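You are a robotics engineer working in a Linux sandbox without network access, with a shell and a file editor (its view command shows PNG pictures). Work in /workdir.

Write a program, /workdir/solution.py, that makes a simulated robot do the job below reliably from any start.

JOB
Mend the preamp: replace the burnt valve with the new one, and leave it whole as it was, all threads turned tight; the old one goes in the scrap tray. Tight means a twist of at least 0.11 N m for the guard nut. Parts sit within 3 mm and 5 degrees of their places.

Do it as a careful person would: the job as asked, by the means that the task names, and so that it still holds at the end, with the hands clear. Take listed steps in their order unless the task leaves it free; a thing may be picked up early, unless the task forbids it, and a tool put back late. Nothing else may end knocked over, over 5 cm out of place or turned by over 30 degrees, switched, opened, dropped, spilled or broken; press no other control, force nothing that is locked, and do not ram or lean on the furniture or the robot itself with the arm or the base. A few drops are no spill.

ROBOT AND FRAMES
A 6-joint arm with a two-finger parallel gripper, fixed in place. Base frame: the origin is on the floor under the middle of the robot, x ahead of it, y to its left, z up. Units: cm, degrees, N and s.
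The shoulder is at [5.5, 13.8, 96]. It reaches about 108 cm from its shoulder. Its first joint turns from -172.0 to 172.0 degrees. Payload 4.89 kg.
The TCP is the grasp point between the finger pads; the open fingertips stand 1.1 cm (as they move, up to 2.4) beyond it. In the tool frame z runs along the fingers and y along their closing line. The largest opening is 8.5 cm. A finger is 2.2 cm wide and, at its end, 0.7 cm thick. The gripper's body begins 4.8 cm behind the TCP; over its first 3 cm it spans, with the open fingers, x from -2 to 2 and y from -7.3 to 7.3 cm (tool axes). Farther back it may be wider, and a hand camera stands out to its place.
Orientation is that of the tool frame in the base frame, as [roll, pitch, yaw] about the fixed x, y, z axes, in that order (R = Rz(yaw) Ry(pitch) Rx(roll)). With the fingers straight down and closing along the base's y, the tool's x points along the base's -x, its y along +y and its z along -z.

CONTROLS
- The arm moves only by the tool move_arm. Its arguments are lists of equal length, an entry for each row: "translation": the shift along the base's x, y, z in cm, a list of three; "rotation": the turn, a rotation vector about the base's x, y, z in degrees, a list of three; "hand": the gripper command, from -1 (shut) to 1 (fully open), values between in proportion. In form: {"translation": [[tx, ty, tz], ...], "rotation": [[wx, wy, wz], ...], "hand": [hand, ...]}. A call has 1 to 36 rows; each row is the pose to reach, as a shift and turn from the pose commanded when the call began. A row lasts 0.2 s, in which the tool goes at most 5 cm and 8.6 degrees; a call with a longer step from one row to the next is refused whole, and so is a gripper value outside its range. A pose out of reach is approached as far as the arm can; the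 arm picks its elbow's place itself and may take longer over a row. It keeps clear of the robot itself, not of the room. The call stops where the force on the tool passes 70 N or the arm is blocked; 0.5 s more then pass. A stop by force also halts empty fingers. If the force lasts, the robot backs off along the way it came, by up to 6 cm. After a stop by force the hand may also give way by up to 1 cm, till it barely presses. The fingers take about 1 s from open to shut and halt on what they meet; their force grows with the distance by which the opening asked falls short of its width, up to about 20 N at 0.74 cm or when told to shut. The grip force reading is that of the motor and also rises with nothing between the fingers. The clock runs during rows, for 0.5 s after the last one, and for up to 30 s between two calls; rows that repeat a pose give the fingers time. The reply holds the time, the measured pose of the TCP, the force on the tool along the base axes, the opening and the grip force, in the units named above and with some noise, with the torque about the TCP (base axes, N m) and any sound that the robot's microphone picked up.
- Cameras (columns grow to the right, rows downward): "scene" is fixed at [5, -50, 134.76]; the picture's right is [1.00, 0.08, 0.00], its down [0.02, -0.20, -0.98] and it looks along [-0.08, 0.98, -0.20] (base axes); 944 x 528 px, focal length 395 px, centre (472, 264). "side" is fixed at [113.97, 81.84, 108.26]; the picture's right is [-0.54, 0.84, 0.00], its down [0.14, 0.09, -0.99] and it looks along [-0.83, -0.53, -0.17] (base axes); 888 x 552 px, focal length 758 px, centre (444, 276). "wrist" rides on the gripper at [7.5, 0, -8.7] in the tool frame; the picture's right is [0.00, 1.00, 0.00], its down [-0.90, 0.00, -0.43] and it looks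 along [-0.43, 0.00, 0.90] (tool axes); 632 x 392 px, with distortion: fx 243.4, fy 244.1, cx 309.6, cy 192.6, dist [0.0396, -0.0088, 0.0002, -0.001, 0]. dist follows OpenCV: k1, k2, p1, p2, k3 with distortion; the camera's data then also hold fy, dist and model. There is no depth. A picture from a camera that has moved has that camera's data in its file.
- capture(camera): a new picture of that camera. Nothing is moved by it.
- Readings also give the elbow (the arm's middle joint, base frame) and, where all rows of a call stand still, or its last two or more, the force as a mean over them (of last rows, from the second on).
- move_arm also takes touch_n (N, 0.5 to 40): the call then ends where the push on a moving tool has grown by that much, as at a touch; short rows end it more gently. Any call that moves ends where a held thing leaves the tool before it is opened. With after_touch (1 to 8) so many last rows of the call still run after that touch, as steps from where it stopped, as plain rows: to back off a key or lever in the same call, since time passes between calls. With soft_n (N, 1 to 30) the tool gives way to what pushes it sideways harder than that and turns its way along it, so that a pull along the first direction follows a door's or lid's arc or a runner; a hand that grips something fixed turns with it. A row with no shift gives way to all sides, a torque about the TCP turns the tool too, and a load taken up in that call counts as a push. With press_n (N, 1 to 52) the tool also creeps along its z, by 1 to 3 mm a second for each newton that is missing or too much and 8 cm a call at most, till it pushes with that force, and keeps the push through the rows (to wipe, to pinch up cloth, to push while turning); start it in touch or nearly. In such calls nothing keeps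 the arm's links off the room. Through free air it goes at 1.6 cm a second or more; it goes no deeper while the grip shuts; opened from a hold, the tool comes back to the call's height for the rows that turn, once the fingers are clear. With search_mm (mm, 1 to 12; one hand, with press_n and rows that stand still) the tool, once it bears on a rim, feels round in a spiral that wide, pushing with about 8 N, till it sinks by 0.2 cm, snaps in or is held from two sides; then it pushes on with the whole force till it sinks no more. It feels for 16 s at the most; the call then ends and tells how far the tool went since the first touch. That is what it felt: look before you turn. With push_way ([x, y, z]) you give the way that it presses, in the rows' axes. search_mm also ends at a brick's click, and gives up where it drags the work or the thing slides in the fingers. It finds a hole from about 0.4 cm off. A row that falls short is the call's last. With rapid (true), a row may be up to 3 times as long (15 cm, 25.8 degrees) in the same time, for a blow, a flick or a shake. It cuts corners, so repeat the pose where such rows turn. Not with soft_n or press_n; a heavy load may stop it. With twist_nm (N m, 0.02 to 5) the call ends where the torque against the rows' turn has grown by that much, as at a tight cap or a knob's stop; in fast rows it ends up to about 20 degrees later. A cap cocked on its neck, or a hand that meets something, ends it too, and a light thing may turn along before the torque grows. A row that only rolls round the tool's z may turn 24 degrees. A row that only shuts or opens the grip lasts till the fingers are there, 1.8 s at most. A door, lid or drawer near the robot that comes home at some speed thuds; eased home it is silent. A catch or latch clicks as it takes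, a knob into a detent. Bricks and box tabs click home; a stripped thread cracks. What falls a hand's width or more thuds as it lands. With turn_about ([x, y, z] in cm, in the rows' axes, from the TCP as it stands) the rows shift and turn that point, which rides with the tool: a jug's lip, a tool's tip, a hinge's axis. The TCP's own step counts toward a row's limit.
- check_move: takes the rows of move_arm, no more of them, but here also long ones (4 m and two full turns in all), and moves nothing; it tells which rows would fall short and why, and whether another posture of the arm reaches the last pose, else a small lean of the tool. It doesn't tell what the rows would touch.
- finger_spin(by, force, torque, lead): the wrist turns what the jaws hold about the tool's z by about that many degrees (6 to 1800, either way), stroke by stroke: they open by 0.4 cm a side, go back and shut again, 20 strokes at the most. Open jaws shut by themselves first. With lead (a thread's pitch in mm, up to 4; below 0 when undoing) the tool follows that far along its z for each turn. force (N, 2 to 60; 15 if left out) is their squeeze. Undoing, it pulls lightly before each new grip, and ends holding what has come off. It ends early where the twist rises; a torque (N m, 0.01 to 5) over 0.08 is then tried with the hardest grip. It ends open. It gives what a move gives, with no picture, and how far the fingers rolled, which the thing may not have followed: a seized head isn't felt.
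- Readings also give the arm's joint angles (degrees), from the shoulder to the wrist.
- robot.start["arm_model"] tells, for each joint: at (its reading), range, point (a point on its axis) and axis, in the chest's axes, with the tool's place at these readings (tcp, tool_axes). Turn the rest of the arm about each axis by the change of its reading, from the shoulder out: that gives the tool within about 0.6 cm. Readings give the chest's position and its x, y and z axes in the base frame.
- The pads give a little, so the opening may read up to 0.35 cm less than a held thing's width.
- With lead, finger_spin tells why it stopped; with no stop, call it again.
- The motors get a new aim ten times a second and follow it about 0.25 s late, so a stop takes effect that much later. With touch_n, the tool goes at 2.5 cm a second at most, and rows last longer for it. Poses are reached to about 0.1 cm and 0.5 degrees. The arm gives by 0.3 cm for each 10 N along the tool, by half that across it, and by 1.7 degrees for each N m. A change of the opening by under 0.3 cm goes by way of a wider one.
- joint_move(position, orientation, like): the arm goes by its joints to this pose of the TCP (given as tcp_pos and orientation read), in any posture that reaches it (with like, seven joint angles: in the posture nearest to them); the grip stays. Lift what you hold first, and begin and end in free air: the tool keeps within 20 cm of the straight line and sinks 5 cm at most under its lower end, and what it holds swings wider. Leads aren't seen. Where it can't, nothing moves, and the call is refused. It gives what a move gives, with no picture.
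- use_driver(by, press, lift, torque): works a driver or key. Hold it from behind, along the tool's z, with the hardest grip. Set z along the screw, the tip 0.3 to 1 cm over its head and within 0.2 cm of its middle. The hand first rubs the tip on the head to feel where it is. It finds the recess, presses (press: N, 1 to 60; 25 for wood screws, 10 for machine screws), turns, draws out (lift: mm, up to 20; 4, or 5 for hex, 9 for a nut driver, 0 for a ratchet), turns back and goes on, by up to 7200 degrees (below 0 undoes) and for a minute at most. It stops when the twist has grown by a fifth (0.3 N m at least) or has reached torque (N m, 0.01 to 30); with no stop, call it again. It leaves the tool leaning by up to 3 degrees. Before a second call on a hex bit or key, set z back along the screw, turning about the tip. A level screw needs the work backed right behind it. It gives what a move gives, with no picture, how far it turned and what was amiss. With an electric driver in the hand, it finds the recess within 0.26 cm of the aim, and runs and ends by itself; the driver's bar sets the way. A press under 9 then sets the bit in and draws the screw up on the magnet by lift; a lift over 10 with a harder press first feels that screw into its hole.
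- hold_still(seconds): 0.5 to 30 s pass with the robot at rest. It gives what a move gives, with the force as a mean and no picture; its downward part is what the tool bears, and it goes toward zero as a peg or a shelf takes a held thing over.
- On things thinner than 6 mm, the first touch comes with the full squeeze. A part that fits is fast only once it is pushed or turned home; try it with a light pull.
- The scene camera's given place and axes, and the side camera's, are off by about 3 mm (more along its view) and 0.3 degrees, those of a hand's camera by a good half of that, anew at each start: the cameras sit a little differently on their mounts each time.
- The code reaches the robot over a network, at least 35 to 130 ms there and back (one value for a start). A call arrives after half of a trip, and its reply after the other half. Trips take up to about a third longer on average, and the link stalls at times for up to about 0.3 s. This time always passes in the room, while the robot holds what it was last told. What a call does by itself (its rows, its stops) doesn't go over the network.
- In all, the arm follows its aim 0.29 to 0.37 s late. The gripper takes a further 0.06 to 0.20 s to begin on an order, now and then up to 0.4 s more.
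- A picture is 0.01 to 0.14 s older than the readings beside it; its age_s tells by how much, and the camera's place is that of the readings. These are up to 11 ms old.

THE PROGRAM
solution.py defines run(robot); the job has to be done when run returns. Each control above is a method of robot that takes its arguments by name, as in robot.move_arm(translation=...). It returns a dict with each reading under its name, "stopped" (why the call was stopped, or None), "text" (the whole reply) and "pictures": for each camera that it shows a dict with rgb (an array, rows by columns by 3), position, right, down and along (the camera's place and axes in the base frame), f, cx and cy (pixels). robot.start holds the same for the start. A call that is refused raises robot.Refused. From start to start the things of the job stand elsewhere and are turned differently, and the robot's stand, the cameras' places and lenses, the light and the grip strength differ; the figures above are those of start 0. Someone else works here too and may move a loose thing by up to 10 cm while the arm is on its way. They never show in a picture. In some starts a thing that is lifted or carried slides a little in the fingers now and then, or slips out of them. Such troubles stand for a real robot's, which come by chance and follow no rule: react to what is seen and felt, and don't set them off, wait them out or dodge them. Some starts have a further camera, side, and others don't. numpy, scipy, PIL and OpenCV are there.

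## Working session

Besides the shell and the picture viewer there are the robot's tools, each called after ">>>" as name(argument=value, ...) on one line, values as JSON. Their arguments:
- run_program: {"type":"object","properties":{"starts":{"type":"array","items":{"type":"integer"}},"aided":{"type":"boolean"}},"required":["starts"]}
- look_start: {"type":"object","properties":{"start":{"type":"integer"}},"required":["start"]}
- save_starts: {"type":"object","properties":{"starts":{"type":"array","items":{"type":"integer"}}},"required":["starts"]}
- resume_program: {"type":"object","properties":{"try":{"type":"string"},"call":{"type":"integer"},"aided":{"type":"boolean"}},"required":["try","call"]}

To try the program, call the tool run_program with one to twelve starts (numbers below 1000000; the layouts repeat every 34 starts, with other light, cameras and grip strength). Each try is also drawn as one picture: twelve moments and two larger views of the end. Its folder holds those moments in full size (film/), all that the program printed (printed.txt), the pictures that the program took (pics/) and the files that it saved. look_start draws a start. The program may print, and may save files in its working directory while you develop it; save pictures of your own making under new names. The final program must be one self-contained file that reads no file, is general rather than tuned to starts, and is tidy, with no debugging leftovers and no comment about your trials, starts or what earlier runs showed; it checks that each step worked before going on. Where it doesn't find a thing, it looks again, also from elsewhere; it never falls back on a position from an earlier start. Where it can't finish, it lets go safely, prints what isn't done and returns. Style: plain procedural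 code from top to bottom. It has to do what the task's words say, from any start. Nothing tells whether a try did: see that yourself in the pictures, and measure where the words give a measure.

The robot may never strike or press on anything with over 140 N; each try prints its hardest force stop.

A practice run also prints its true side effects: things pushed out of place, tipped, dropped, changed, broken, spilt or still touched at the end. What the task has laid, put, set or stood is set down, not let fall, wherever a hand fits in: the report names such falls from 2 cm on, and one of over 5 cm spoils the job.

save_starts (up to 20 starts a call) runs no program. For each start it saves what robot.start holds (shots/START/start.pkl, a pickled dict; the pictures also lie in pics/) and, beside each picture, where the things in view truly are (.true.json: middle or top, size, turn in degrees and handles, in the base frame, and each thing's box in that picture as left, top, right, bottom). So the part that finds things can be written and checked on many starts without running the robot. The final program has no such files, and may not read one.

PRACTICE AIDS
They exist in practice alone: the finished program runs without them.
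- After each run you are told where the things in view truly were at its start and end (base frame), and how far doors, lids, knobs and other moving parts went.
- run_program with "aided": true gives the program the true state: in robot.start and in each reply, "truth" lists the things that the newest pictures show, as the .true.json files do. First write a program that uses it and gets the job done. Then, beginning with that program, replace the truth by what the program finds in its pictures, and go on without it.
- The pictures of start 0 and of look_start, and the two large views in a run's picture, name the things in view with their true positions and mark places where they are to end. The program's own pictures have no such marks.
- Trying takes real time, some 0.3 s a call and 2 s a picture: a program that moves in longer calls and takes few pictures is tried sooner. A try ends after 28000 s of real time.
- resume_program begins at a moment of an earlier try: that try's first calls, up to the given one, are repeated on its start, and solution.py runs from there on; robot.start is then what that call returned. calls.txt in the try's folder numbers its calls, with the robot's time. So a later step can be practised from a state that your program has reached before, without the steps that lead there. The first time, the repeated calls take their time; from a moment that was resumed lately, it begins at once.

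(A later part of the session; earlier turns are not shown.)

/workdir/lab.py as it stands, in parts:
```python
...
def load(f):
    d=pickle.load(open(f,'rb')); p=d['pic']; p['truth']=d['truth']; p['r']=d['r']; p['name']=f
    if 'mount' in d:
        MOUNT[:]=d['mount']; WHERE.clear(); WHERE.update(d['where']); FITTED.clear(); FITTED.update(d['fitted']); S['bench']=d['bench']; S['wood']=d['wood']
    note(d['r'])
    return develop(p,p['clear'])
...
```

>>> run_program(starts=[32,33,204,207,210,214,216,219,221,223,224,230], aided=false)

```text
start 32: the program ran to its end; ended at 1592 s after 521 calls; force stops 0; side effects: none; picture: runs/052_start32/film.png
truly, at the start (base frame, cm): valve preamp middle [79.0, 41.3, 81.6], turned -48.0 degrees; valve shield middle [81.7, 39.0, 82.8], turned -48.0 degrees; valve guard middle [81.7, 39.0, 83.2], turned -48.0 degrees; new valve middle [90.1, 30.2, 79.2], turned -30.0 degrees; guard nut middle [79.2, 41.7, 87.1], turned -48.0 degrees; guard nut middle [84.1, 36.3, 87.1], turned -48.0 degrees; scrap top [69.5, 60.4, 76.4], turned -79.0 degrees
truly, at the end (base frame, cm): valve preamp middle [79.0, 41.3, 81.6], turned -48.0 degrees; valve shield middle [81.7, 38.9, 82.8], turned -48.0 degrees; valve guard middle [81.6, 39.0, 83.2], turned -48.0 degrees; new valve middle [81.6, 39.0, 82.7], turned 0.0 degrees; guard nut middle [79.2, 41.7, 87.1], turned 142.0 degrees; guard nut middle [84.1, 36.3, 87.1], turned 134.0 degrees; burnt valve middle [69.5, 60.4, 79.0], turned -48.0 degrees; scrap top [69.5, 60.4, 76.4], turned -79.0 degrees; valve holder middle [91.2, 32.1, 76.6], turned -30.0 degrees; scrap tray middle [69.5, 60.4, 77.1], turned -79.0 degrees; tool drawer middle [91.5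, 40.0, 62.3], slid to 0.0 (shut 0.0, open 32.0); pliers middle [88.2, 70.7, 76.8], turned -17.0 degrees
truly, parts that move: tool drawer slides from 0 (shut) to 320 (open) mm: 0 at the start, 0 to 0 on the way, 0 at the end
Done: the new valve is in, the preamp is closed and tight, and the burnt valve is in the scrap tray.

start 33: the program ran to its end; ended at 1516 s after 472 calls; force stops 0; side effects: none; picture: runs/052_start33/film.png
truly, at the start (base frame, cm): valve preamp middle [79.4, 24.0, 81.6], turned -47.0 degrees; valve shield middle [82.1, 21.7, 82.8], turned -47.0 degrees; valve guard middle [82.1, 21.7, 83.2], turned -47.0 degrees; new valve middle [88.8, 30.9, 79.2], turned -57.0 degrees; guard nut middle [79.6, 24.3, 87.1], turned -47.0 degrees; guard nut middle [84.5, 19.0, 87.1], turned -47.0 degrees; scrap top [68.9, 49.0, 76.4], turned -40.0 degrees
truly, at the end (base frame, cm): valve preamp middle [79.4, 23.9, 81.6], turned -48.0 degrees; valve shield middle [82.0, 21.6, 82.8], turned -47.0 degrees; valve guard middle [82.1, 21.6, 83.2], turned -47.0 degrees; new valve middle [82.1, 21.6, 82.7], turned -58.0 degrees; guard nut middle [79.6, 24.3, 87.1], turned -51.0 degrees; guard nut middle [84.5, 19.0, 87.1], turned 154.0 degrees; burnt valve middle [68.8, 48.9, 79.0], turned -47.0 degrees; scrap top [68.9, 49.0, 76.4], turned -40.0 degrees; valve holder middle [90.6, 32.1, 76.6], turned -57.0 degrees; scrap tray middle [68.9, 49.0, 77.1], turned -40.0 degrees; tool drawer middle [84.5, 32.9, 62.3], slid to 0.0 (shut 0.0, open 32.0)
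truly, parts that move: tool drawer slides from 0 (shut) to 320 (open) mm: 0 at the start, 0 to 0 on the way, 0 at the end
Done: the new valve is in, the preamp is closed and tight, and the burnt valve is in the scrap tray.

start 204: the program ran to its end; ended at 1512 s after 504 calls; force stops 0; side effects: none; picture: runs/052_start204/film.png
truly, at the start (base frame, cm): valve preamp middle [60.1, 46.7, 81.6], turned -79.0 degrees; valve shield middle [61.2, 43.4, 82.8], turned -79.0 degrees; valve guard middle [61.2, 43.4, 83.2], turned -79.0 degrees; new valve middle [71.9, 39.2, 79.2], turned -59.0 degrees; guard nut middle [60.5, 46.9, 87.1], turned -79.0 degrees; guard nut middle [61.9, 39.9, 87.1], turned -79.0 degrees; scrap top [42.7, 60.4, 76.4], turned -56.0 degrees
truly, at the end (base frame, cm): valve preamp middle [60.1, 46.7, 81.6], turned -79.0 degrees; valve shield middle [61.1, 43.3, 82.8], turned -77.0 degrees; valve guard middle [61.2, 43.4, 83.2], turned -78.0 degrees; new valve middle [61.2, 43.4, 82.7], turned -59.0 degrees; guard nut middle [60.5, 46.9, 87.1], turned -93.0 degrees; guard nut middle [61.9, 39.8, 87.1], turned -85.0 degrees; burnt valve middle [42.5, 60.3, 79.0], turned -79.0 degrees; scrap top [42.7, 60.4, 76.4], turned -56.0 degrees; valve holder middle [73.8, 40.3, 76.6], turned -59.0 degrees; scrap tray middle [42.7, 60.4, 77.1], turned -56.0 degrees; tool drawer middle [66.8, 43.5, 62.3], slid to 0.0 (shut 0.0, open 32.0); pliers middle [63.5, 74.2, 76.8], turned -17.0 degrees
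truly, parts that move: tool drawer slides from 0 (shut) to 320 (open) mm: 0 at the start, 0 to 0 on the way, 0 at the end; cleaning cupboard door turns from 0 (shut) to 100 (open) degrees: 0 at the start, 0 to 0 on the way, 0 at the end
Done: the new valve is in, the preamp is closed and tight, and the burnt valve is in the scrap tray.

start 207: the program ran to its end; ended at 1551 s after 435 calls; force stops 0; side effects: none; picture: runs/052_start207/film.png
truly, at the start (base frame, cm): valve preamp middle [71.2, 39.1, 81.6], turned -33.0 degrees; valve shield middle [74.4, 37.6, 82.8], turned -33.0 degrees; valve guard middle [74.4, 37.6, 83.2], turned -33.0 degrees; new valve middle [76.8, 22.8, 79.2], turned -32.0 degrees; guard nut middle [71.4, 39.5, 87.1], turned -33.0 degrees; guard nut middle [77.4, 35.6, 87.1], turned -33.0 degrees; scrap top [57.2, 52.2, 76.4], turned -48.0 degrees; valve holder middle [77.9, 24.7, 76.6], turned -32.0 degrees
truly, at the end (base frame, cm): valve preamp middle [71.2, 39.1, 81.6], turned -33.0 degrees; valve shield middle [74.4, 37.5, 82.8], turned -33.0 degrees; valve guard middle [74.3, 37.5, 83.2], turned -33.0 degrees; new valve middle [74.4, 37.5, 82.7], turned -32.0 degrees; guard nut middle [71.4, 39.5, 87.1], turned -39.0 degrees; guard nut middle [77.4, 35.6, 87.1], turned -44.0 degrees; burnt valve middle [57.1, 52.3, 79.0], turned -33.0 degrees; scrap top [57.2, 52.2, 76.4], turned -48.0 degrees; valve holder middle [77.9, 24.7, 76.6], turned -32.0 degrees; scrap tray middle [57.2, 52.2, 77.1], turned -48.0 degrees; pliers middle [77.6, 67.2, 76.8], turned -17.0 degrees; tool drawer middle [80.9, 36.4, 62.3], slid to 0.0 (shut 0.0, open 32.0); open pedal shell middle [98.6, 62.6, 77.8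], turned -69.0 degrees
truly, parts that move: tool drawer slides from 0 (shut) to 320 (open) mm: 0 at the start, 0 to 0 on the way, 0 at the end; cleaning cupboard door turns from 0 (shut) to 100 (open) degrees: 0 at the start, 0 to 0 on the way, 0 at the end
Done: the new valve is in, the preamp is closed and tight, and the burnt valve is in the scrap tray.

start 210: the program ran to its end; ended at 1443 s after 404 calls; force stops 0; side effects: none; picture: runs/052_start210/film.png
truly, at the start (base frame, cm): valve preamp middle [70.2, 35.0, 81.6], turned -34.0 degrees; valve shield middle [73.3, 33.4, 82.8], turned -34.0 degrees; valve guard middle [73.3, 33.4, 83.2], turned -34.0 degrees; new valve middle [77.0, 22.8, 79.2], turned -68.0 degrees; guard nut middle [70.3, 35.4, 87.1], turned -34.0 degrees; guard nut middle [76.3, 31.4, 87.1], turned -34.0 degrees; scrap top [60.8, 51.0, 76.4], turned -13.0 degrees
truly, at the end (base frame, cm): valve preamp middle [70.2, 35.0, 81.6], turned -34.0 degrees; valve shield middle [73.3, 33.3, 82.8], turned -27.0 degrees; valve guard middle [73.3, 33.3, 83.2], turned -34.0 degrees; new valve middle [73.3, 33.4, 82.7], turned -68.0 degrees; guard nut middle [70.3, 35.4, 87.1], turned -45.0 degrees; guard nut middle [76.3, 31.3, 87.1], turned -67.0 degrees; burnt valve middle [60.7, 50.8, 79.0], turned -34.0 degrees; scrap top [60.8, 51.0, 76.4], turned -13.0 degrees; valve holder middle [79.0, 23.6, 76.6], turned -68.0 degrees; scrap tray middle [60.8, 51.0, 77.1], turned -13.0 degrees; tool drawer middle [77.4, 32.9, 62.3], slid to 0.0 (shut 0.0, open 32.0); pliers middle [74.1, 63.6, 76.8], turned -17.0 degrees; open pedal shell middle [95.1, 59.1, 77.8], turned -69.0 degrees
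truly, parts that move: tool drawer slides from 0 (shut) to 320 (open) mm: 0 at the start, 0 to 0 on the way, 0 at the end; heat knob turns from 0 (shut) to 270 (open) degrees: 0 at the start, 0 to 0 on the way, 0 at the end
Done: the new valve is in, the preamp is closed and tight, and the burnt valve is in the scrap tray.

start 214: the program ran to its end; ended at 1563 s after 418 calls; force stops 0; side effects: none; picture: runs/052_start214/film.png
truly, at the start (base frame, cm): valve preamp middle [74.5, 55.6, 81.6], turned -36.0 degrees; valve shield middle [77.5, 53.8, 82.8], turned -36.0 degrees; valve guard middle [77.5, 53.8, 83.2], turned -36.0 degrees; new valve middle [87.7, 47.1, 79.2], turned -45.0 degrees; guard nut middle [74.6, 55.9, 87.1], turned -36.0 degrees; guard nut middle [80.4, 51.7, 87.1], turned -36.0 degrees; scrap top [62.1, 66.0, 76.4], turned -36.0 degrees
truly, at the end (base frame, cm): valve preamp middle [74.5, 55.5, 81.6], turned -37.0 degrees; valve shield middle [77.6, 53.8, 82.8], turned -37.0 degrees; valve guard middle [77.6, 53.7, 83.2], turned -36.0 degrees; new valve middle [77.5, 53.8, 82.7], turned -105.0 degrees; guard nut middle [74.7, 55.9, 87.1], turned -61.0 degrees; guard nut middle [80.4, 51.6, 87.1], turned -117.0 degrees; burnt valve middle [62.1, 66.0, 79.0], turned -37.0 degrees; scrap top [62.1, 66.0, 76.4], turned -36.0 degrees; valve holder middle [89.2, 48.7, 76.6], turned -45.0 degrees; scrap tray middle [62.1, 66.0, 77.1], turned -36.0 degrees; pliers middle [77.6, 81.3, 76.8], turned -17.0 degrees; tool drawer middle [80.9, 50.5, 62.3], slid to 0.0 (shut 0.0, open 32.0); open pedal shell middle [98.6, 76.7, 77.8], turned -69.0 degrees
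truly, parts that move: tool drawer slides from 0 (shut) to 320 (open) mm: 0 at the start, 0 to 0 on the way, 0 at the end; cleaning cupboard door turns from 0 (shut) to 100 (open) degrees: 0 at the start, 0 to 0 on the way, 0 at the end
Done: the new valve is in, the preamp is closed and tight, and the burnt valve is in the scrap tray.

start 216: the program ran to its end; ended at 1548 s after 479 calls; force stops 0; side effects: none; picture: runs/052_start216/film.png
truly, at the start (base frame, cm): valve preamp middle [51.2, 49.9, 81.6], turned -50.0 degrees; valve shield middle [53.8, 47.4, 82.8], turned -50.0 degrees; valve guard middle [53.8, 47.4, 83.2], turned -50.0 degrees; new valve middle [68.7, 37.7, 79.2], turned -32.0 degrees; guard nut middle [51.5, 50.2, 87.1], turned -50.0 degrees; guard nut middle [56.1, 44.6, 87.1], turned -50.0 degrees; scrap top [63.5, 55.8, 76.4], turned -54.0 degrees
truly, at the end (base frame, cm): valve preamp middle [51.2, 49.9, 81.6], turned -50.0 degrees; valve shield middle [53.8, 47.4, 82.8], turned -50.0 degrees; valve guard middle [53.7, 47.4, 83.2], turned -50.0 degrees; new valve middle [53.8, 47.4, 82.7], turned -32.0 degrees; guard nut middle [51.5, 50.2, 87.1], turned -61.0 degrees; guard nut middle [56.1, 44.6, 87.1], turned 167.0 degrees; burnt valve middle [63.5, 55.8, 79.0], turned -50.0 degrees; scrap top [63.5, 55.9, 76.4], turned -54.0 degrees; scrap tray middle [63.5, 55.9, 77.1], turned -54.0 degrees; valve holder middle [69.9, 39.6, 76.6], turned -32.0 degrees; pliers middle [63.5, 74.2, 76.8], turned -17.0 degrees; tool drawer middle [66.8, 43.5, 62.3], slid to 0.0 (shut 0.0, open 32.0)
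truly, parts that move: tool drawer slides from 0 (shut) to 320 (open) mm: 0 at the start, 0 to 0 on the way, 0 at the end; heat knob turns from 0 (shut) to 270 (open) degrees: 0 at the start, 0 to 0 on the way, 0 at the end; cleaning cupboard door turns from 0 (shut) to 100 (open) degrees: 0 at the start, 0 to 0 on the way, 0 at the end
Done: the new valve is in, the preamp is closed and tight, and the burnt valve is in the scrap tray.

start 219: the program ran to its end; ended at 1484 s after 446 calls; force stops 0; side effects: none; picture: runs/052_start219/film.png
truly, at the start (base frame, cm): valve preamp middle [76.9, 44.8, 81.6], turned -24.0 degrees; valve shield middle [80.2, 43.8, 82.8], turned -24.0 degrees; valve guard middle [80.2, 43.8, 83.2], turned -24.0 degrees; new valve middle [87.6, 33.9, 79.2], turned -41.0 degrees; guard nut middle [76.9, 45.2, 87.1], turned -24.0 degrees; guard nut middle [83.5, 42.3, 87.1], turned -24.0 degrees; scrap top [60.4, 42.9, 76.4], turned -48.0 degrees
truly, at the end (base frame, cm): valve preamp middle [76.9, 44.8, 81.6], turned -24.0 degrees; valve shield middle [80.2, 43.8, 82.8], turned -24.0 degrees; valve guard middle [80.2, 43.7, 83.2], turned -24.0 degrees; new valve middle [80.2, 43.7, 82.7], turned -40.0 degrees; guard nut middle [76.9, 45.2, 87.1], turned -38.0 degrees; guard nut middle [83.5, 42.3, 87.1], turned -43.0 degrees; burnt valve middle [60.2, 43.0, 79.0], turned -24.0 degrees; scrap top [60.4, 42.9, 76.4], turned -48.0 degrees; valve holder middle [89.0, 35.5, 76.6], turned -41.0 degrees; scrap tray middle [60.4, 42.9, 77.1], turned -48.0 degrees; pliers middle [77.6, 67.1, 76.8], turned -17.0 degrees; open pedal shell middle [98.6, 62.6, 77.8], turned -69.0 degrees; tool drawer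 middle [80.9, 36.4, 62.3], slid to 0.0 (shut 0.0, open 32.0); pedal circuit board middle [110.7, 54.1, 77.0], turned -41.0 degrees
truly, parts that move: tool drawer slides from 0 (shut) to 320 (open) mm: 0 at the start, 0 to 0 on the way, 0 at the end; heat knob turns from 0 (shut) to 270 (open) degrees: 0 at the start, 0 to 0 on the way, 0 at the end; cleaning cupboard door turns from 0 (shut) to 100 (open) degrees: 0 at the start, 0 to 0 on the way, 0 at the end
Done: the new valve is in, the preamp is closed and tight, and the burnt valve is in the scrap tray.

start 221: the program ran to its end; ended at 1488 s after 455 calls; force stops 0; side effects: none; picture: runs/052_start221/film.png
truly, at the start (base frame, cm): valve preamp middle [72.0, 38.8, 81.6], turned -37.0 degrees; valve shield middle [75.0, 37.0, 82.8], turned -37.0 degrees; valve guard middle [75.0, 37.0, 83.2], turned -37.0 degrees; new valve middle [80.9, 22.1, 79.2], turned -54.0 degrees; guard nut middle [72.2, 39.2, 87.1], turned -37.0 degrees; guard nut middle [77.9, 34.8, 87.1], turned -37.0 degrees; scrap top [56.6, 54.7, 76.4], turned -26.0 degrees; scrap tray middle [56.6, 54.7, 77.1], turned -26.0 degrees
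truly, at the end (base frame, cm): valve preamp middle [72.0, 38.8, 81.6], turned -37.0 degrees; valve shield middle [75.1, 37.0, 82.8], turned -39.0 degrees; valve guard middle [75.0, 37.1, 83.2], turned -37.0 degrees; new valve middle [75.0, 37.0, 82.7], turned -55.0 degrees; guard nut middle [72.2, 39.2, 87.1], turned -6.0 degrees; guard nut middle [77.9, 34.8, 87.1], turned -49.0 degrees; burnt valve middle [56.6, 54.8, 79.0], turned -37.0 degrees; scrap top [56.6, 54.7, 76.4], turned -26.0 degrees; valve holder middle [82.6, 23.4, 76.6], turned -54.0 degrees; pliers middle [74.1, 63.6, 76.8], turned -17.0 degrees; scrap tray middle [56.6, 54.7, 77.1], turned -26.0 degrees; open pedal shell middle [95.1, 59.0, 77.8], turned -69.0 degrees; tool drawer middle [77.4, 32.9, 62.3], slid to 0.0 (shut 0.0, open 32.0); pedal circuit board middle [107.1, 50.6, 77.0], turned -41.0 degrees
truly, parts that move: tool drawer slides from 0 (shut) to 320 (open) mm: 0 at the start, 0 to 0 on the way, 0 at the end; heat knob turns from 0 (shut) to 270 (open) degrees: 0 at the start, 0 to 0 on the way, 0 at the end; cleaning cupboard door turns from 0 (shut) to 100 (open) degrees: 0 at the start, 0 to 0 on the way, 0 at the end
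Done: the new valve is in, the preamp is closed and tight, and the burnt valve is in the scrap tray.

start 223: the program ran to its end; ended at 1892 s after 698 calls; force stops 0; side effects: none; picture: runs/052_start223/film.png
truly, at the start (base frame, cm): valve preamp middle [67.4, 46.9, 81.6], turned -51.0 degrees; valve shield middle [69.9, 44.5, 82.8], turned -51.0 degrees; valve guard middle [69.9, 44.5, 83.2], turned -51.0 degrees; new valve middle [58.1, 36.5, 79.2], turned -20.0 degrees; guard nut middle [67.6, 47.3, 87.1], turned -51.0 degrees; guard nut middle [72.2, 41.7, 87.1], turned -51.0 degrees; scrap top [50.1, 46.7, 76.4], turned -15.0 degrees; scrap tray middle [50.1, 46.7, 77.1], turned -15.0 degrees
truly, at the end (base frame, cm): valve preamp middle [67.4, 46.9, 81.6], turned -51.0 degrees; valve shield middle [69.9, 44.4, 82.8], turned -4.0 degrees; valve guard middle [69.9, 44.5, 83.2], turned -51.0 degrees; new valve middle [69.9, 44.4, 82.7], turned -20.0 degrees; guard nut middle [67.6, 47.2, 87.1], turned -21.0 degrees; guard nut middle [72.2, 41.7, 87.1], turned -68.0 degrees; burnt valve middle [50.1, 46.7, 79.0], turned -50.0 degrees; scrap top [50.1, 46.7, 76.4], turned -15.0 degrees; valve holder middle [58.8, 38.6, 76.6], turned -20.0 degrees; scrap tray middle [50.1, 46.7, 77.1], turned -15.0 degrees; open pedal shell middle [88.0, 66.1, 77.8], turned -69.0 degrees; pliers middle [67.0, 70.7, 76.8], turned -17.0 degrees; tool drawer middle [70.3, 39.9, 62.3], slid to 0.0 (shut 0.0, open 32.0); pedal circuit board middle [100.1, 57.6, 77.0], turned -41.0 degrees
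truly, parts that move: tool drawer slides from 0 (shut) to 320 (open) mm: 0 at the start, 0 to 0 on the way, 0 at the end; heat knob turns from 0 (shut) to 270 (open) degrees: 0 at the start, 0 to 0 on the way, 0 at the end
Done: the new valve is in, the preamp is closed and tight, and the burnt valve is in the scrap tray.

start 224: the program ran to its end; ended at 1459 s after 418 calls; force stops 0; side effects: none; picture: runs/052_start224/film.png
truly, at the start (base frame, cm): valve preamp middle [68.7, 52.1, 81.6], turned -34.0 degrees; valve shield middle [71.8, 50.5, 82.8], turned -34.0 degrees; valve guard middle [71.8, 50.5, 83.2], turned -34.0 degrees; new valve middle [84.7, 39.2, 79.2], turned -11.0 degrees; guard nut middle [68.8, 52.5, 87.1], turned -34.0 degrees; guard nut middle [74.8, 48.5, 87.1], turned -34.0 degrees; scrap top [61.6, 69.6, 76.4], turned -35.0 degrees
truly, at the end (base frame, cm): valve preamp middle [68.7, 52.1, 81.6], turned -34.0 degrees; valve shield middle [71.8, 50.4, 82.8], turned -36.0 degrees; valve guard middle [71.8, 50.5, 83.2], turned -34.0 degrees; new valve middle [71.8, 50.5, 82.7], turned -10.0 degrees; guard nut middle [68.8, 52.5, 87.1], turned -57.0 degrees; guard nut middle [74.8, 48.4, 87.1], turned 8.0 degrees; burnt valve middle [61.6, 69.5, 79.0], turned -34.0 degrees; scrap top [61.6, 69.6, 76.4], turned -35.0 degrees; valve holder middle [85.1, 41.4, 76.6], turned -11.0 degrees; scrap tray middle [61.6, 69.6, 77.1], turned -35.0 degrees; tool drawer middle [80.9, 50.5, 62.3], slid to 0.0 (shut 0.0, open 32.0); pliers middle [77.6, 81.3, 76.8], turned -17.0 degrees
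truly, parts that move: tool drawer slides from 0 (shut) to 320 (open) mm: 0 at the start, 0 to 0 on the way, 0 at the end; cleaning cupboard door turns from 0 (shut) to 100 (open) degrees: 0 at the start, 0 to 0 on the way, 0 at the end
Done: the new valve is in, the preamp is closed and tight, and the burnt valve is in the scrap tray.

start 230: the program ran to its end; ended at 1390 s after 427 calls; force stops 0; side effects: none; picture: runs/052_start230/film.png
truly, at the start (base frame, cm): valve preamp middle [72.6, 41.4, 81.6], turned -20.0 degrees; valve shield middle [76.0, 40.6, 82.8], turned -20.0 degrees; valve guard middle [76.0, 40.6, 83.2], turned -20.0 degrees; new valve middle [83.4, 30.5, 79.2], turned -66.0 degrees; guard nut middle [72.6, 41.8, 87.1], turned -20.0 degrees; guard nut middle [79.4, 39.3, 87.1], turned -20.0 degrees; scrap top [63.8, 58.5, 76.4], turned -67.0 degrees
truly, at the end (base frame, cm): valve preamp middle [72.5, 41.3, 81.6], turned -20.0 degrees; valve shield middle [75.9, 40.4, 82.8], turned -20.0 degrees; valve guard middle [75.9, 40.6, 83.2], turned -20.0 degrees; new valve middle [76.0, 40.5, 82.7], turned -66.0 degrees; guard nut middle [72.6, 41.7, 87.1], turned -36.0 degrees; guard nut middle [79.3, 39.2, 87.1], turned -40.0 degrees; burnt valve middle [63.8, 58.5, 79.0], turned -20.0 degrees; scrap top [63.8, 58.5, 76.4], turned -67.0 degrees; valve holder middle [85.4, 31.4, 76.6], turned -66.0 degrees; scrap tray middle [63.8, 58.5, 77.1], turned -67.0 degrees; pliers middle [77.6, 67.2, 76.8], turned -17.0 degrees; open pedal shell middle [98.6, 62.6, 77.8], turned -69.0 degrees; tool drawer middle [80.9, 36.4, 62.3], slid to 0.0 (shut 0.0, open 32.0); pedal circuit board middle [110.6, 54.1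, 77.0], turned -41.0 degrees
truly, parts that move: tool drawer slides from 0 (shut) to 320 (open) mm: 0 at the start, 0 to 0 on the way, 0 at the end; heat knob turns from 0 (shut) to 270 (open) degrees: 0 at the start, 0 to 0 on the way, 0 at the end; cleaning cupboard door turns from 0 (shut) to 100 (open) degrees: 0 at the start, 0 to 0 on the way, 0 at the end
Done: the new valve is in, the preamp is closed and tight, and the burnt valve is in the scrap tray.
```

```bash
cd /workdir && cp solution.py solution_052.bak && cmp solution.py runs/052_start223/solution.py && echo same; grep -nE "open\(|pickle|truth|imwrite|print\(" solution.py; python3 - <<'E'
from PIL import Image, ImageDraw
import glob
ds=sorted(glob.glob('runs/052_*'),key=lambda d:int(d.split('start')[1]))
W=Image.new('RGB',(1264,588))
for i,d in enumerate(ds):
    im=Image.open(d+'/film.png')
    if i==0: print(im.size, Image.open(sorted(glob.glob(d+'/film/*'))[-1]).size)
T={int(l.split()[0]):l.split()[1:] for l in open('runs/052_start223/calls.txt') if l.split()[0].isdigit()}
ts=[v[0] for v in T.values() if 'capture' in v]
fs=sorted(glob.glob('runs/052_start223/pics/*wrist.png'))[1:]
print(len(ts),len(fs))
sel=list(zip(ts,fs))[13:]
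sel=sel[:80]
W=Image.new('RGB',(8*210,130*((len(sel)+7)//8)))
for i,(t,f) in enumerate(sel):
    m=Image.open(f).resize((210,130)); ImageDraw.Draw(m).text((2,2),f[-13:-10]+' '+t,fill='yellow'); W.paste(m,(210*(i%8),130*(i//8)))
W.save('pics/v.png')
E
```

```text
same
1538:        print("Done: the new valve is in, the preamp is closed and tight, and the burnt valve is in the scrap tray.")
1541:        print(f"Stopped: {reason}. Not done: {left}.")
(1280, 1000) (640, 400)
129 129
```

View /workdir/pics/v.png

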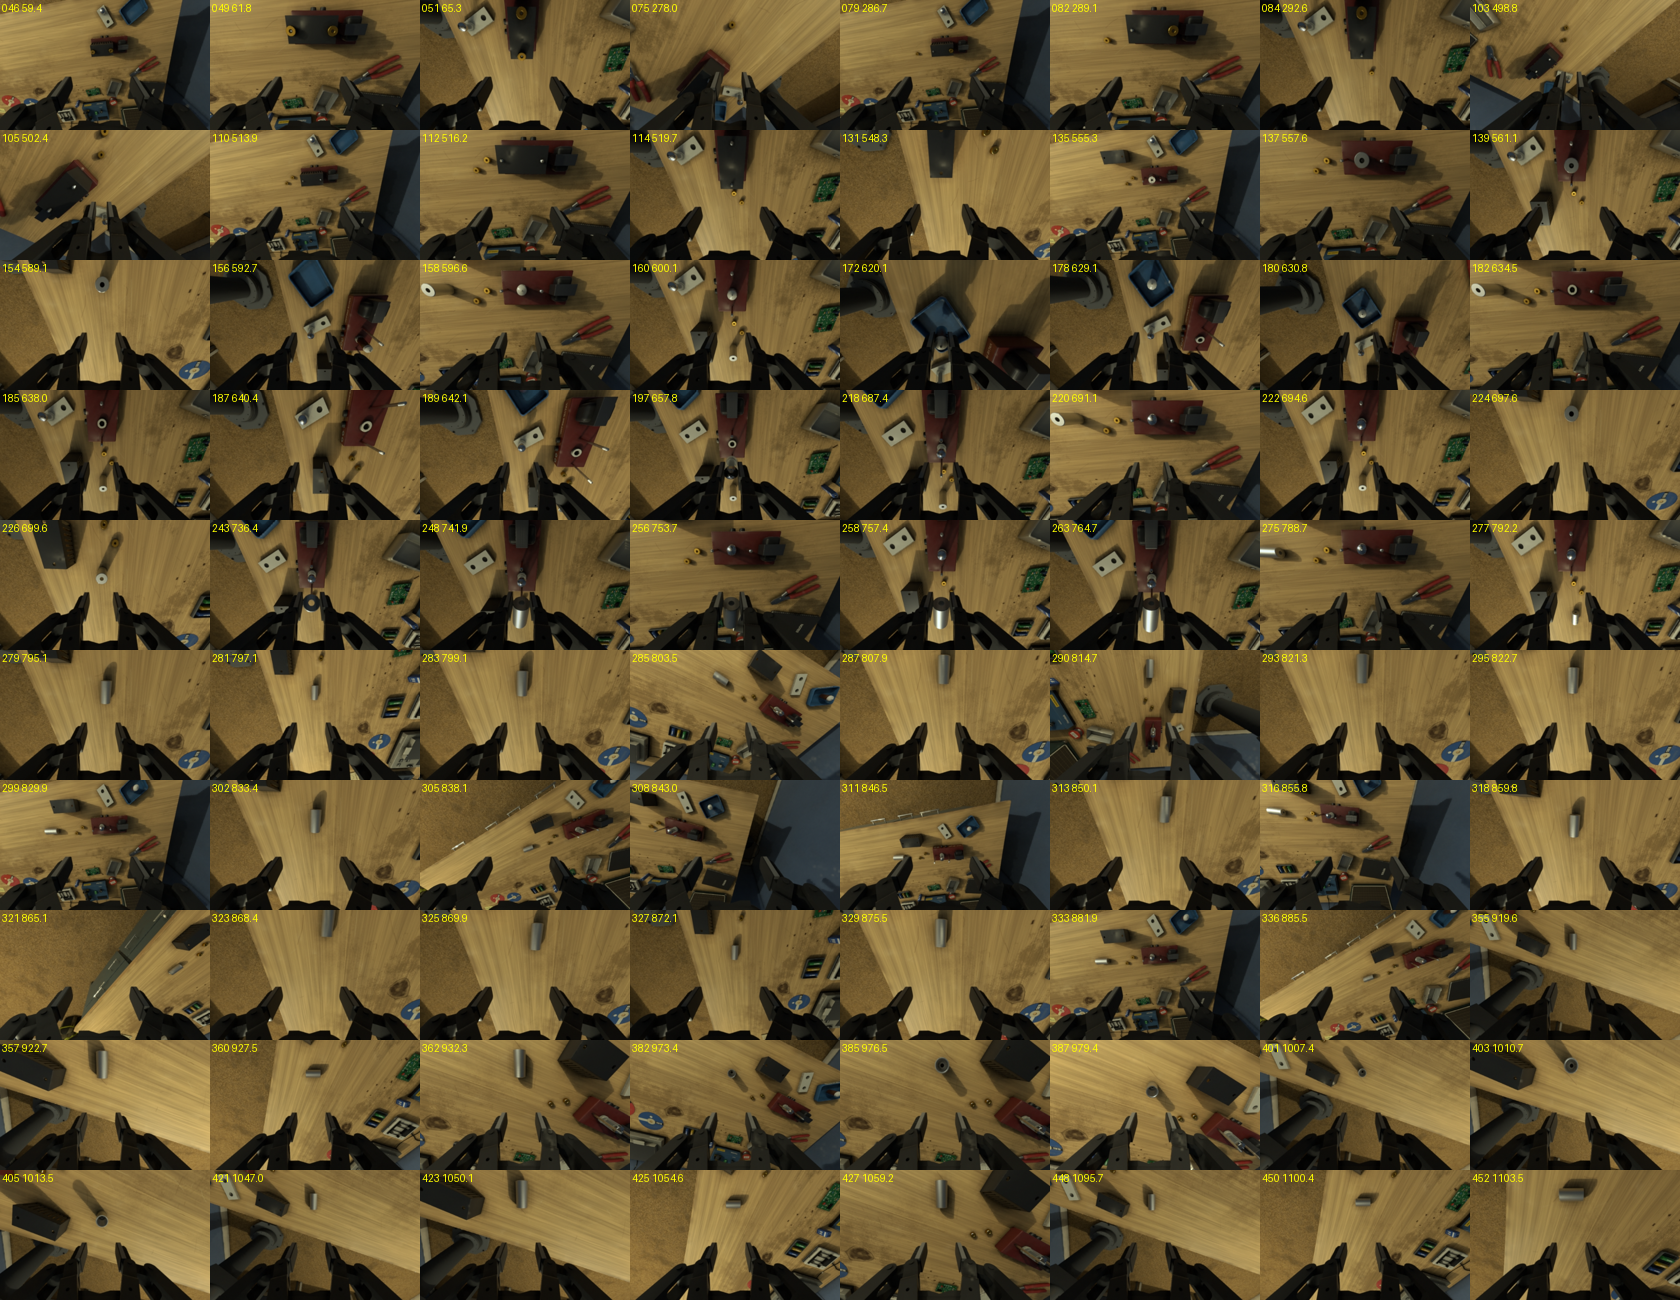

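View /workdir/runs/052_start223/film.png

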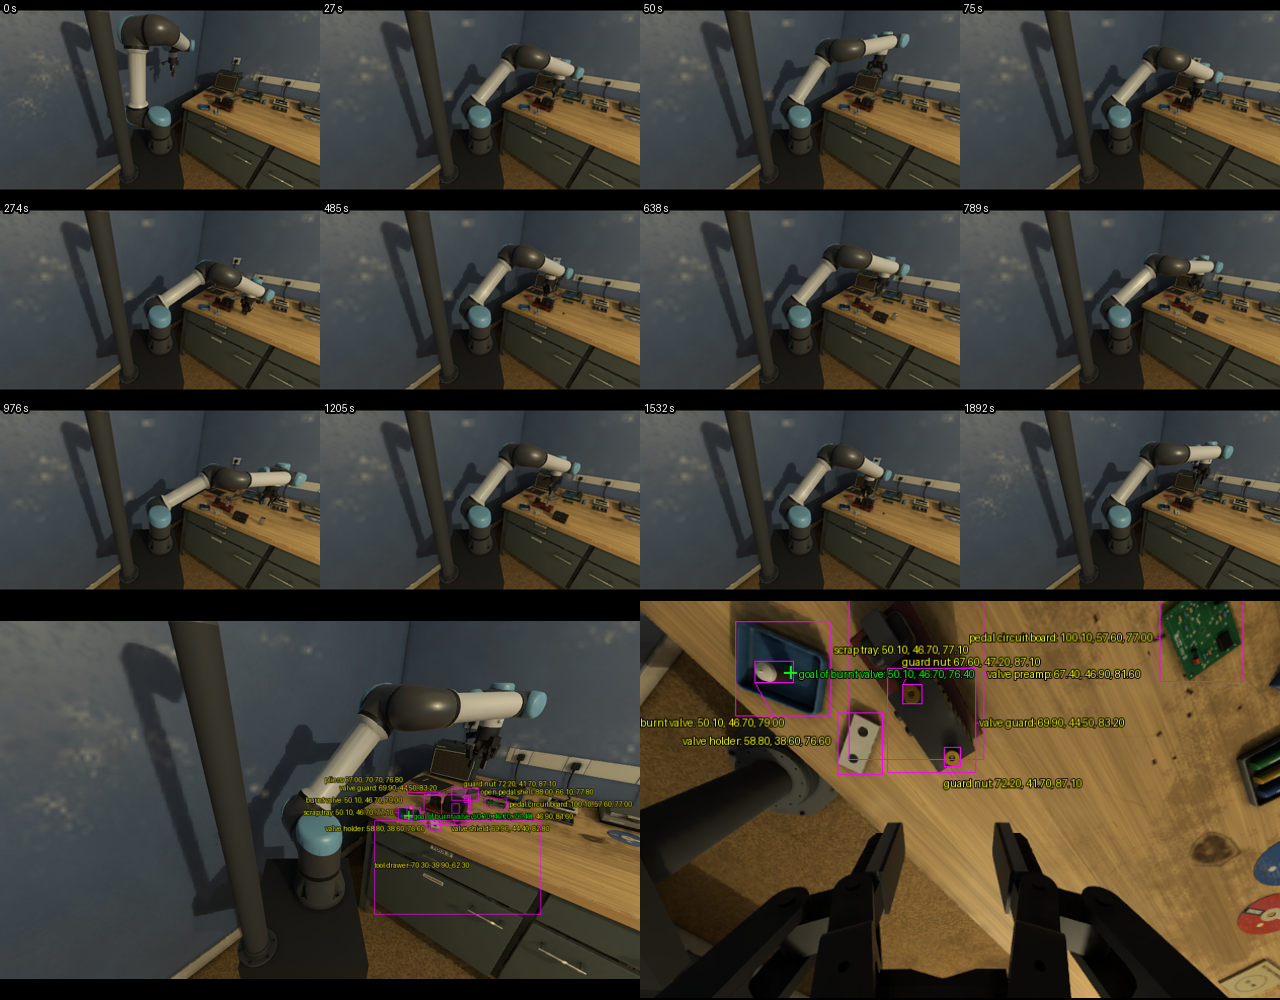

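```bash
cd /workdir && python3 - <<'E'
from PIL import Image, ImageDraw
import glob,json
ds=sorted(glob.glob('runs/052_*'),key=lambda d:int(d.split('start')[1])); rows=[]
for d in ds:
    ts=[float(l.split()[1]) for l in open(d+'/calls.txt') if 'capture' in l]
    fs=sorted(glob.glob(d+'/pics/*wrist.png'))[1:]
    last=-99; ev=[]
    for i,(t,f) in enumerate(zip(ts,fs)):
        z=json.load(open(f[:-3]+'json'))['position'][2]
        if t>120 and abs(z-112.7)<.6:
            if t-last>90: ev.append(t); rows.append((d,[(ts[j],fs[j]) for j in range(i-3,min(i+3,len(fs)))]))
            last=t
    print(d,len(fs),ev)
W=Image.new('RGB',(6*280,174*len(rows)))
for r,(d,items) in enumerate(rows):
    for c,(t,f) in enumerate(items):
        m=Image.open(f).resize((280,174)); ImageDraw.Draw(m).text((2,2),d[9:]+f' {t}',fill='yellow'); W.paste(m,(280*c,174*r))
W.save('pics/v.png')
E
```

```text
runs/052_start32 76 [1339.3]
runs/052_start33 64 []
runs/052_start204 64 []
runs/052_start207 64 []
runs/052_start210 64 []
runs/052_start214 64 []
runs/052_start216 70 [1260.4]
runs/052_start219 68 [880.6]
runs/052_start221 68 [959.9]
runs/052_start223 129 [498.8, 797.1, 1275.1]
runs/052_start224 64 []
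runs/052_start230 64 []
```

View /workdir/pics/v.png

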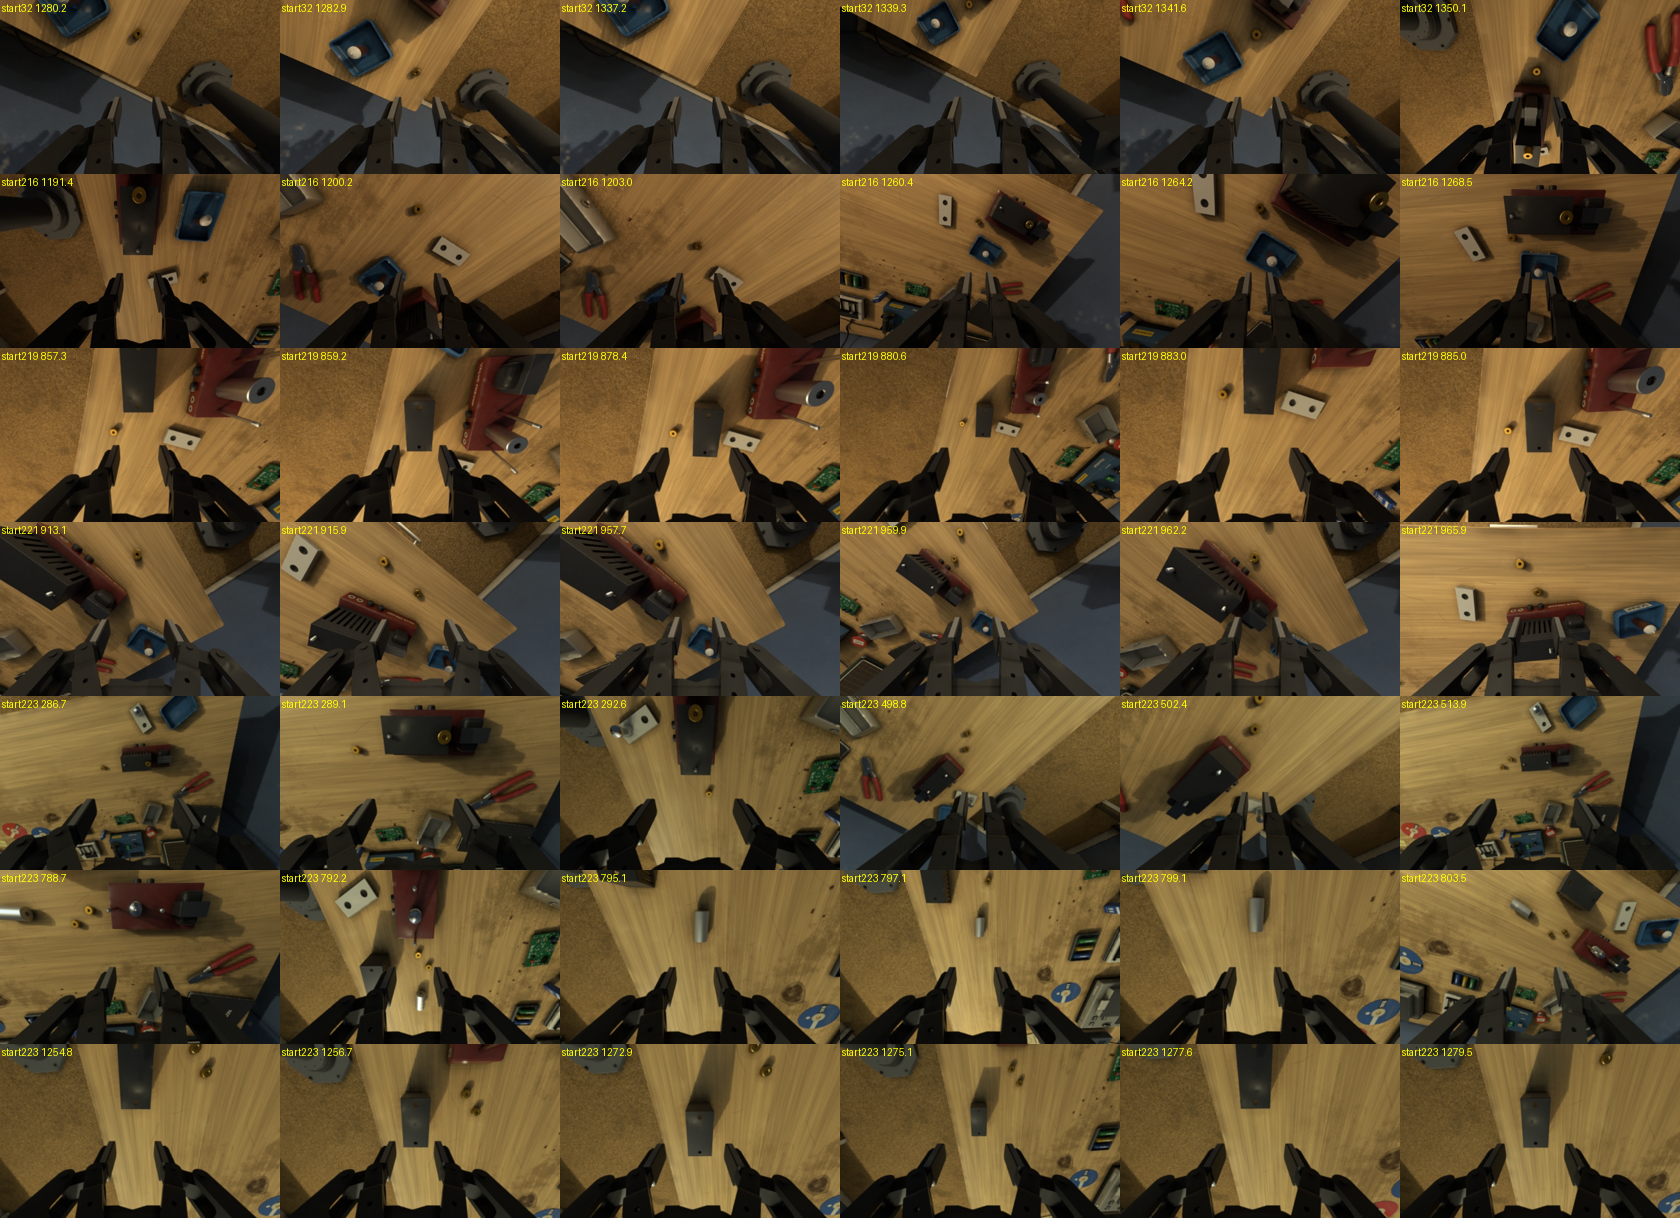

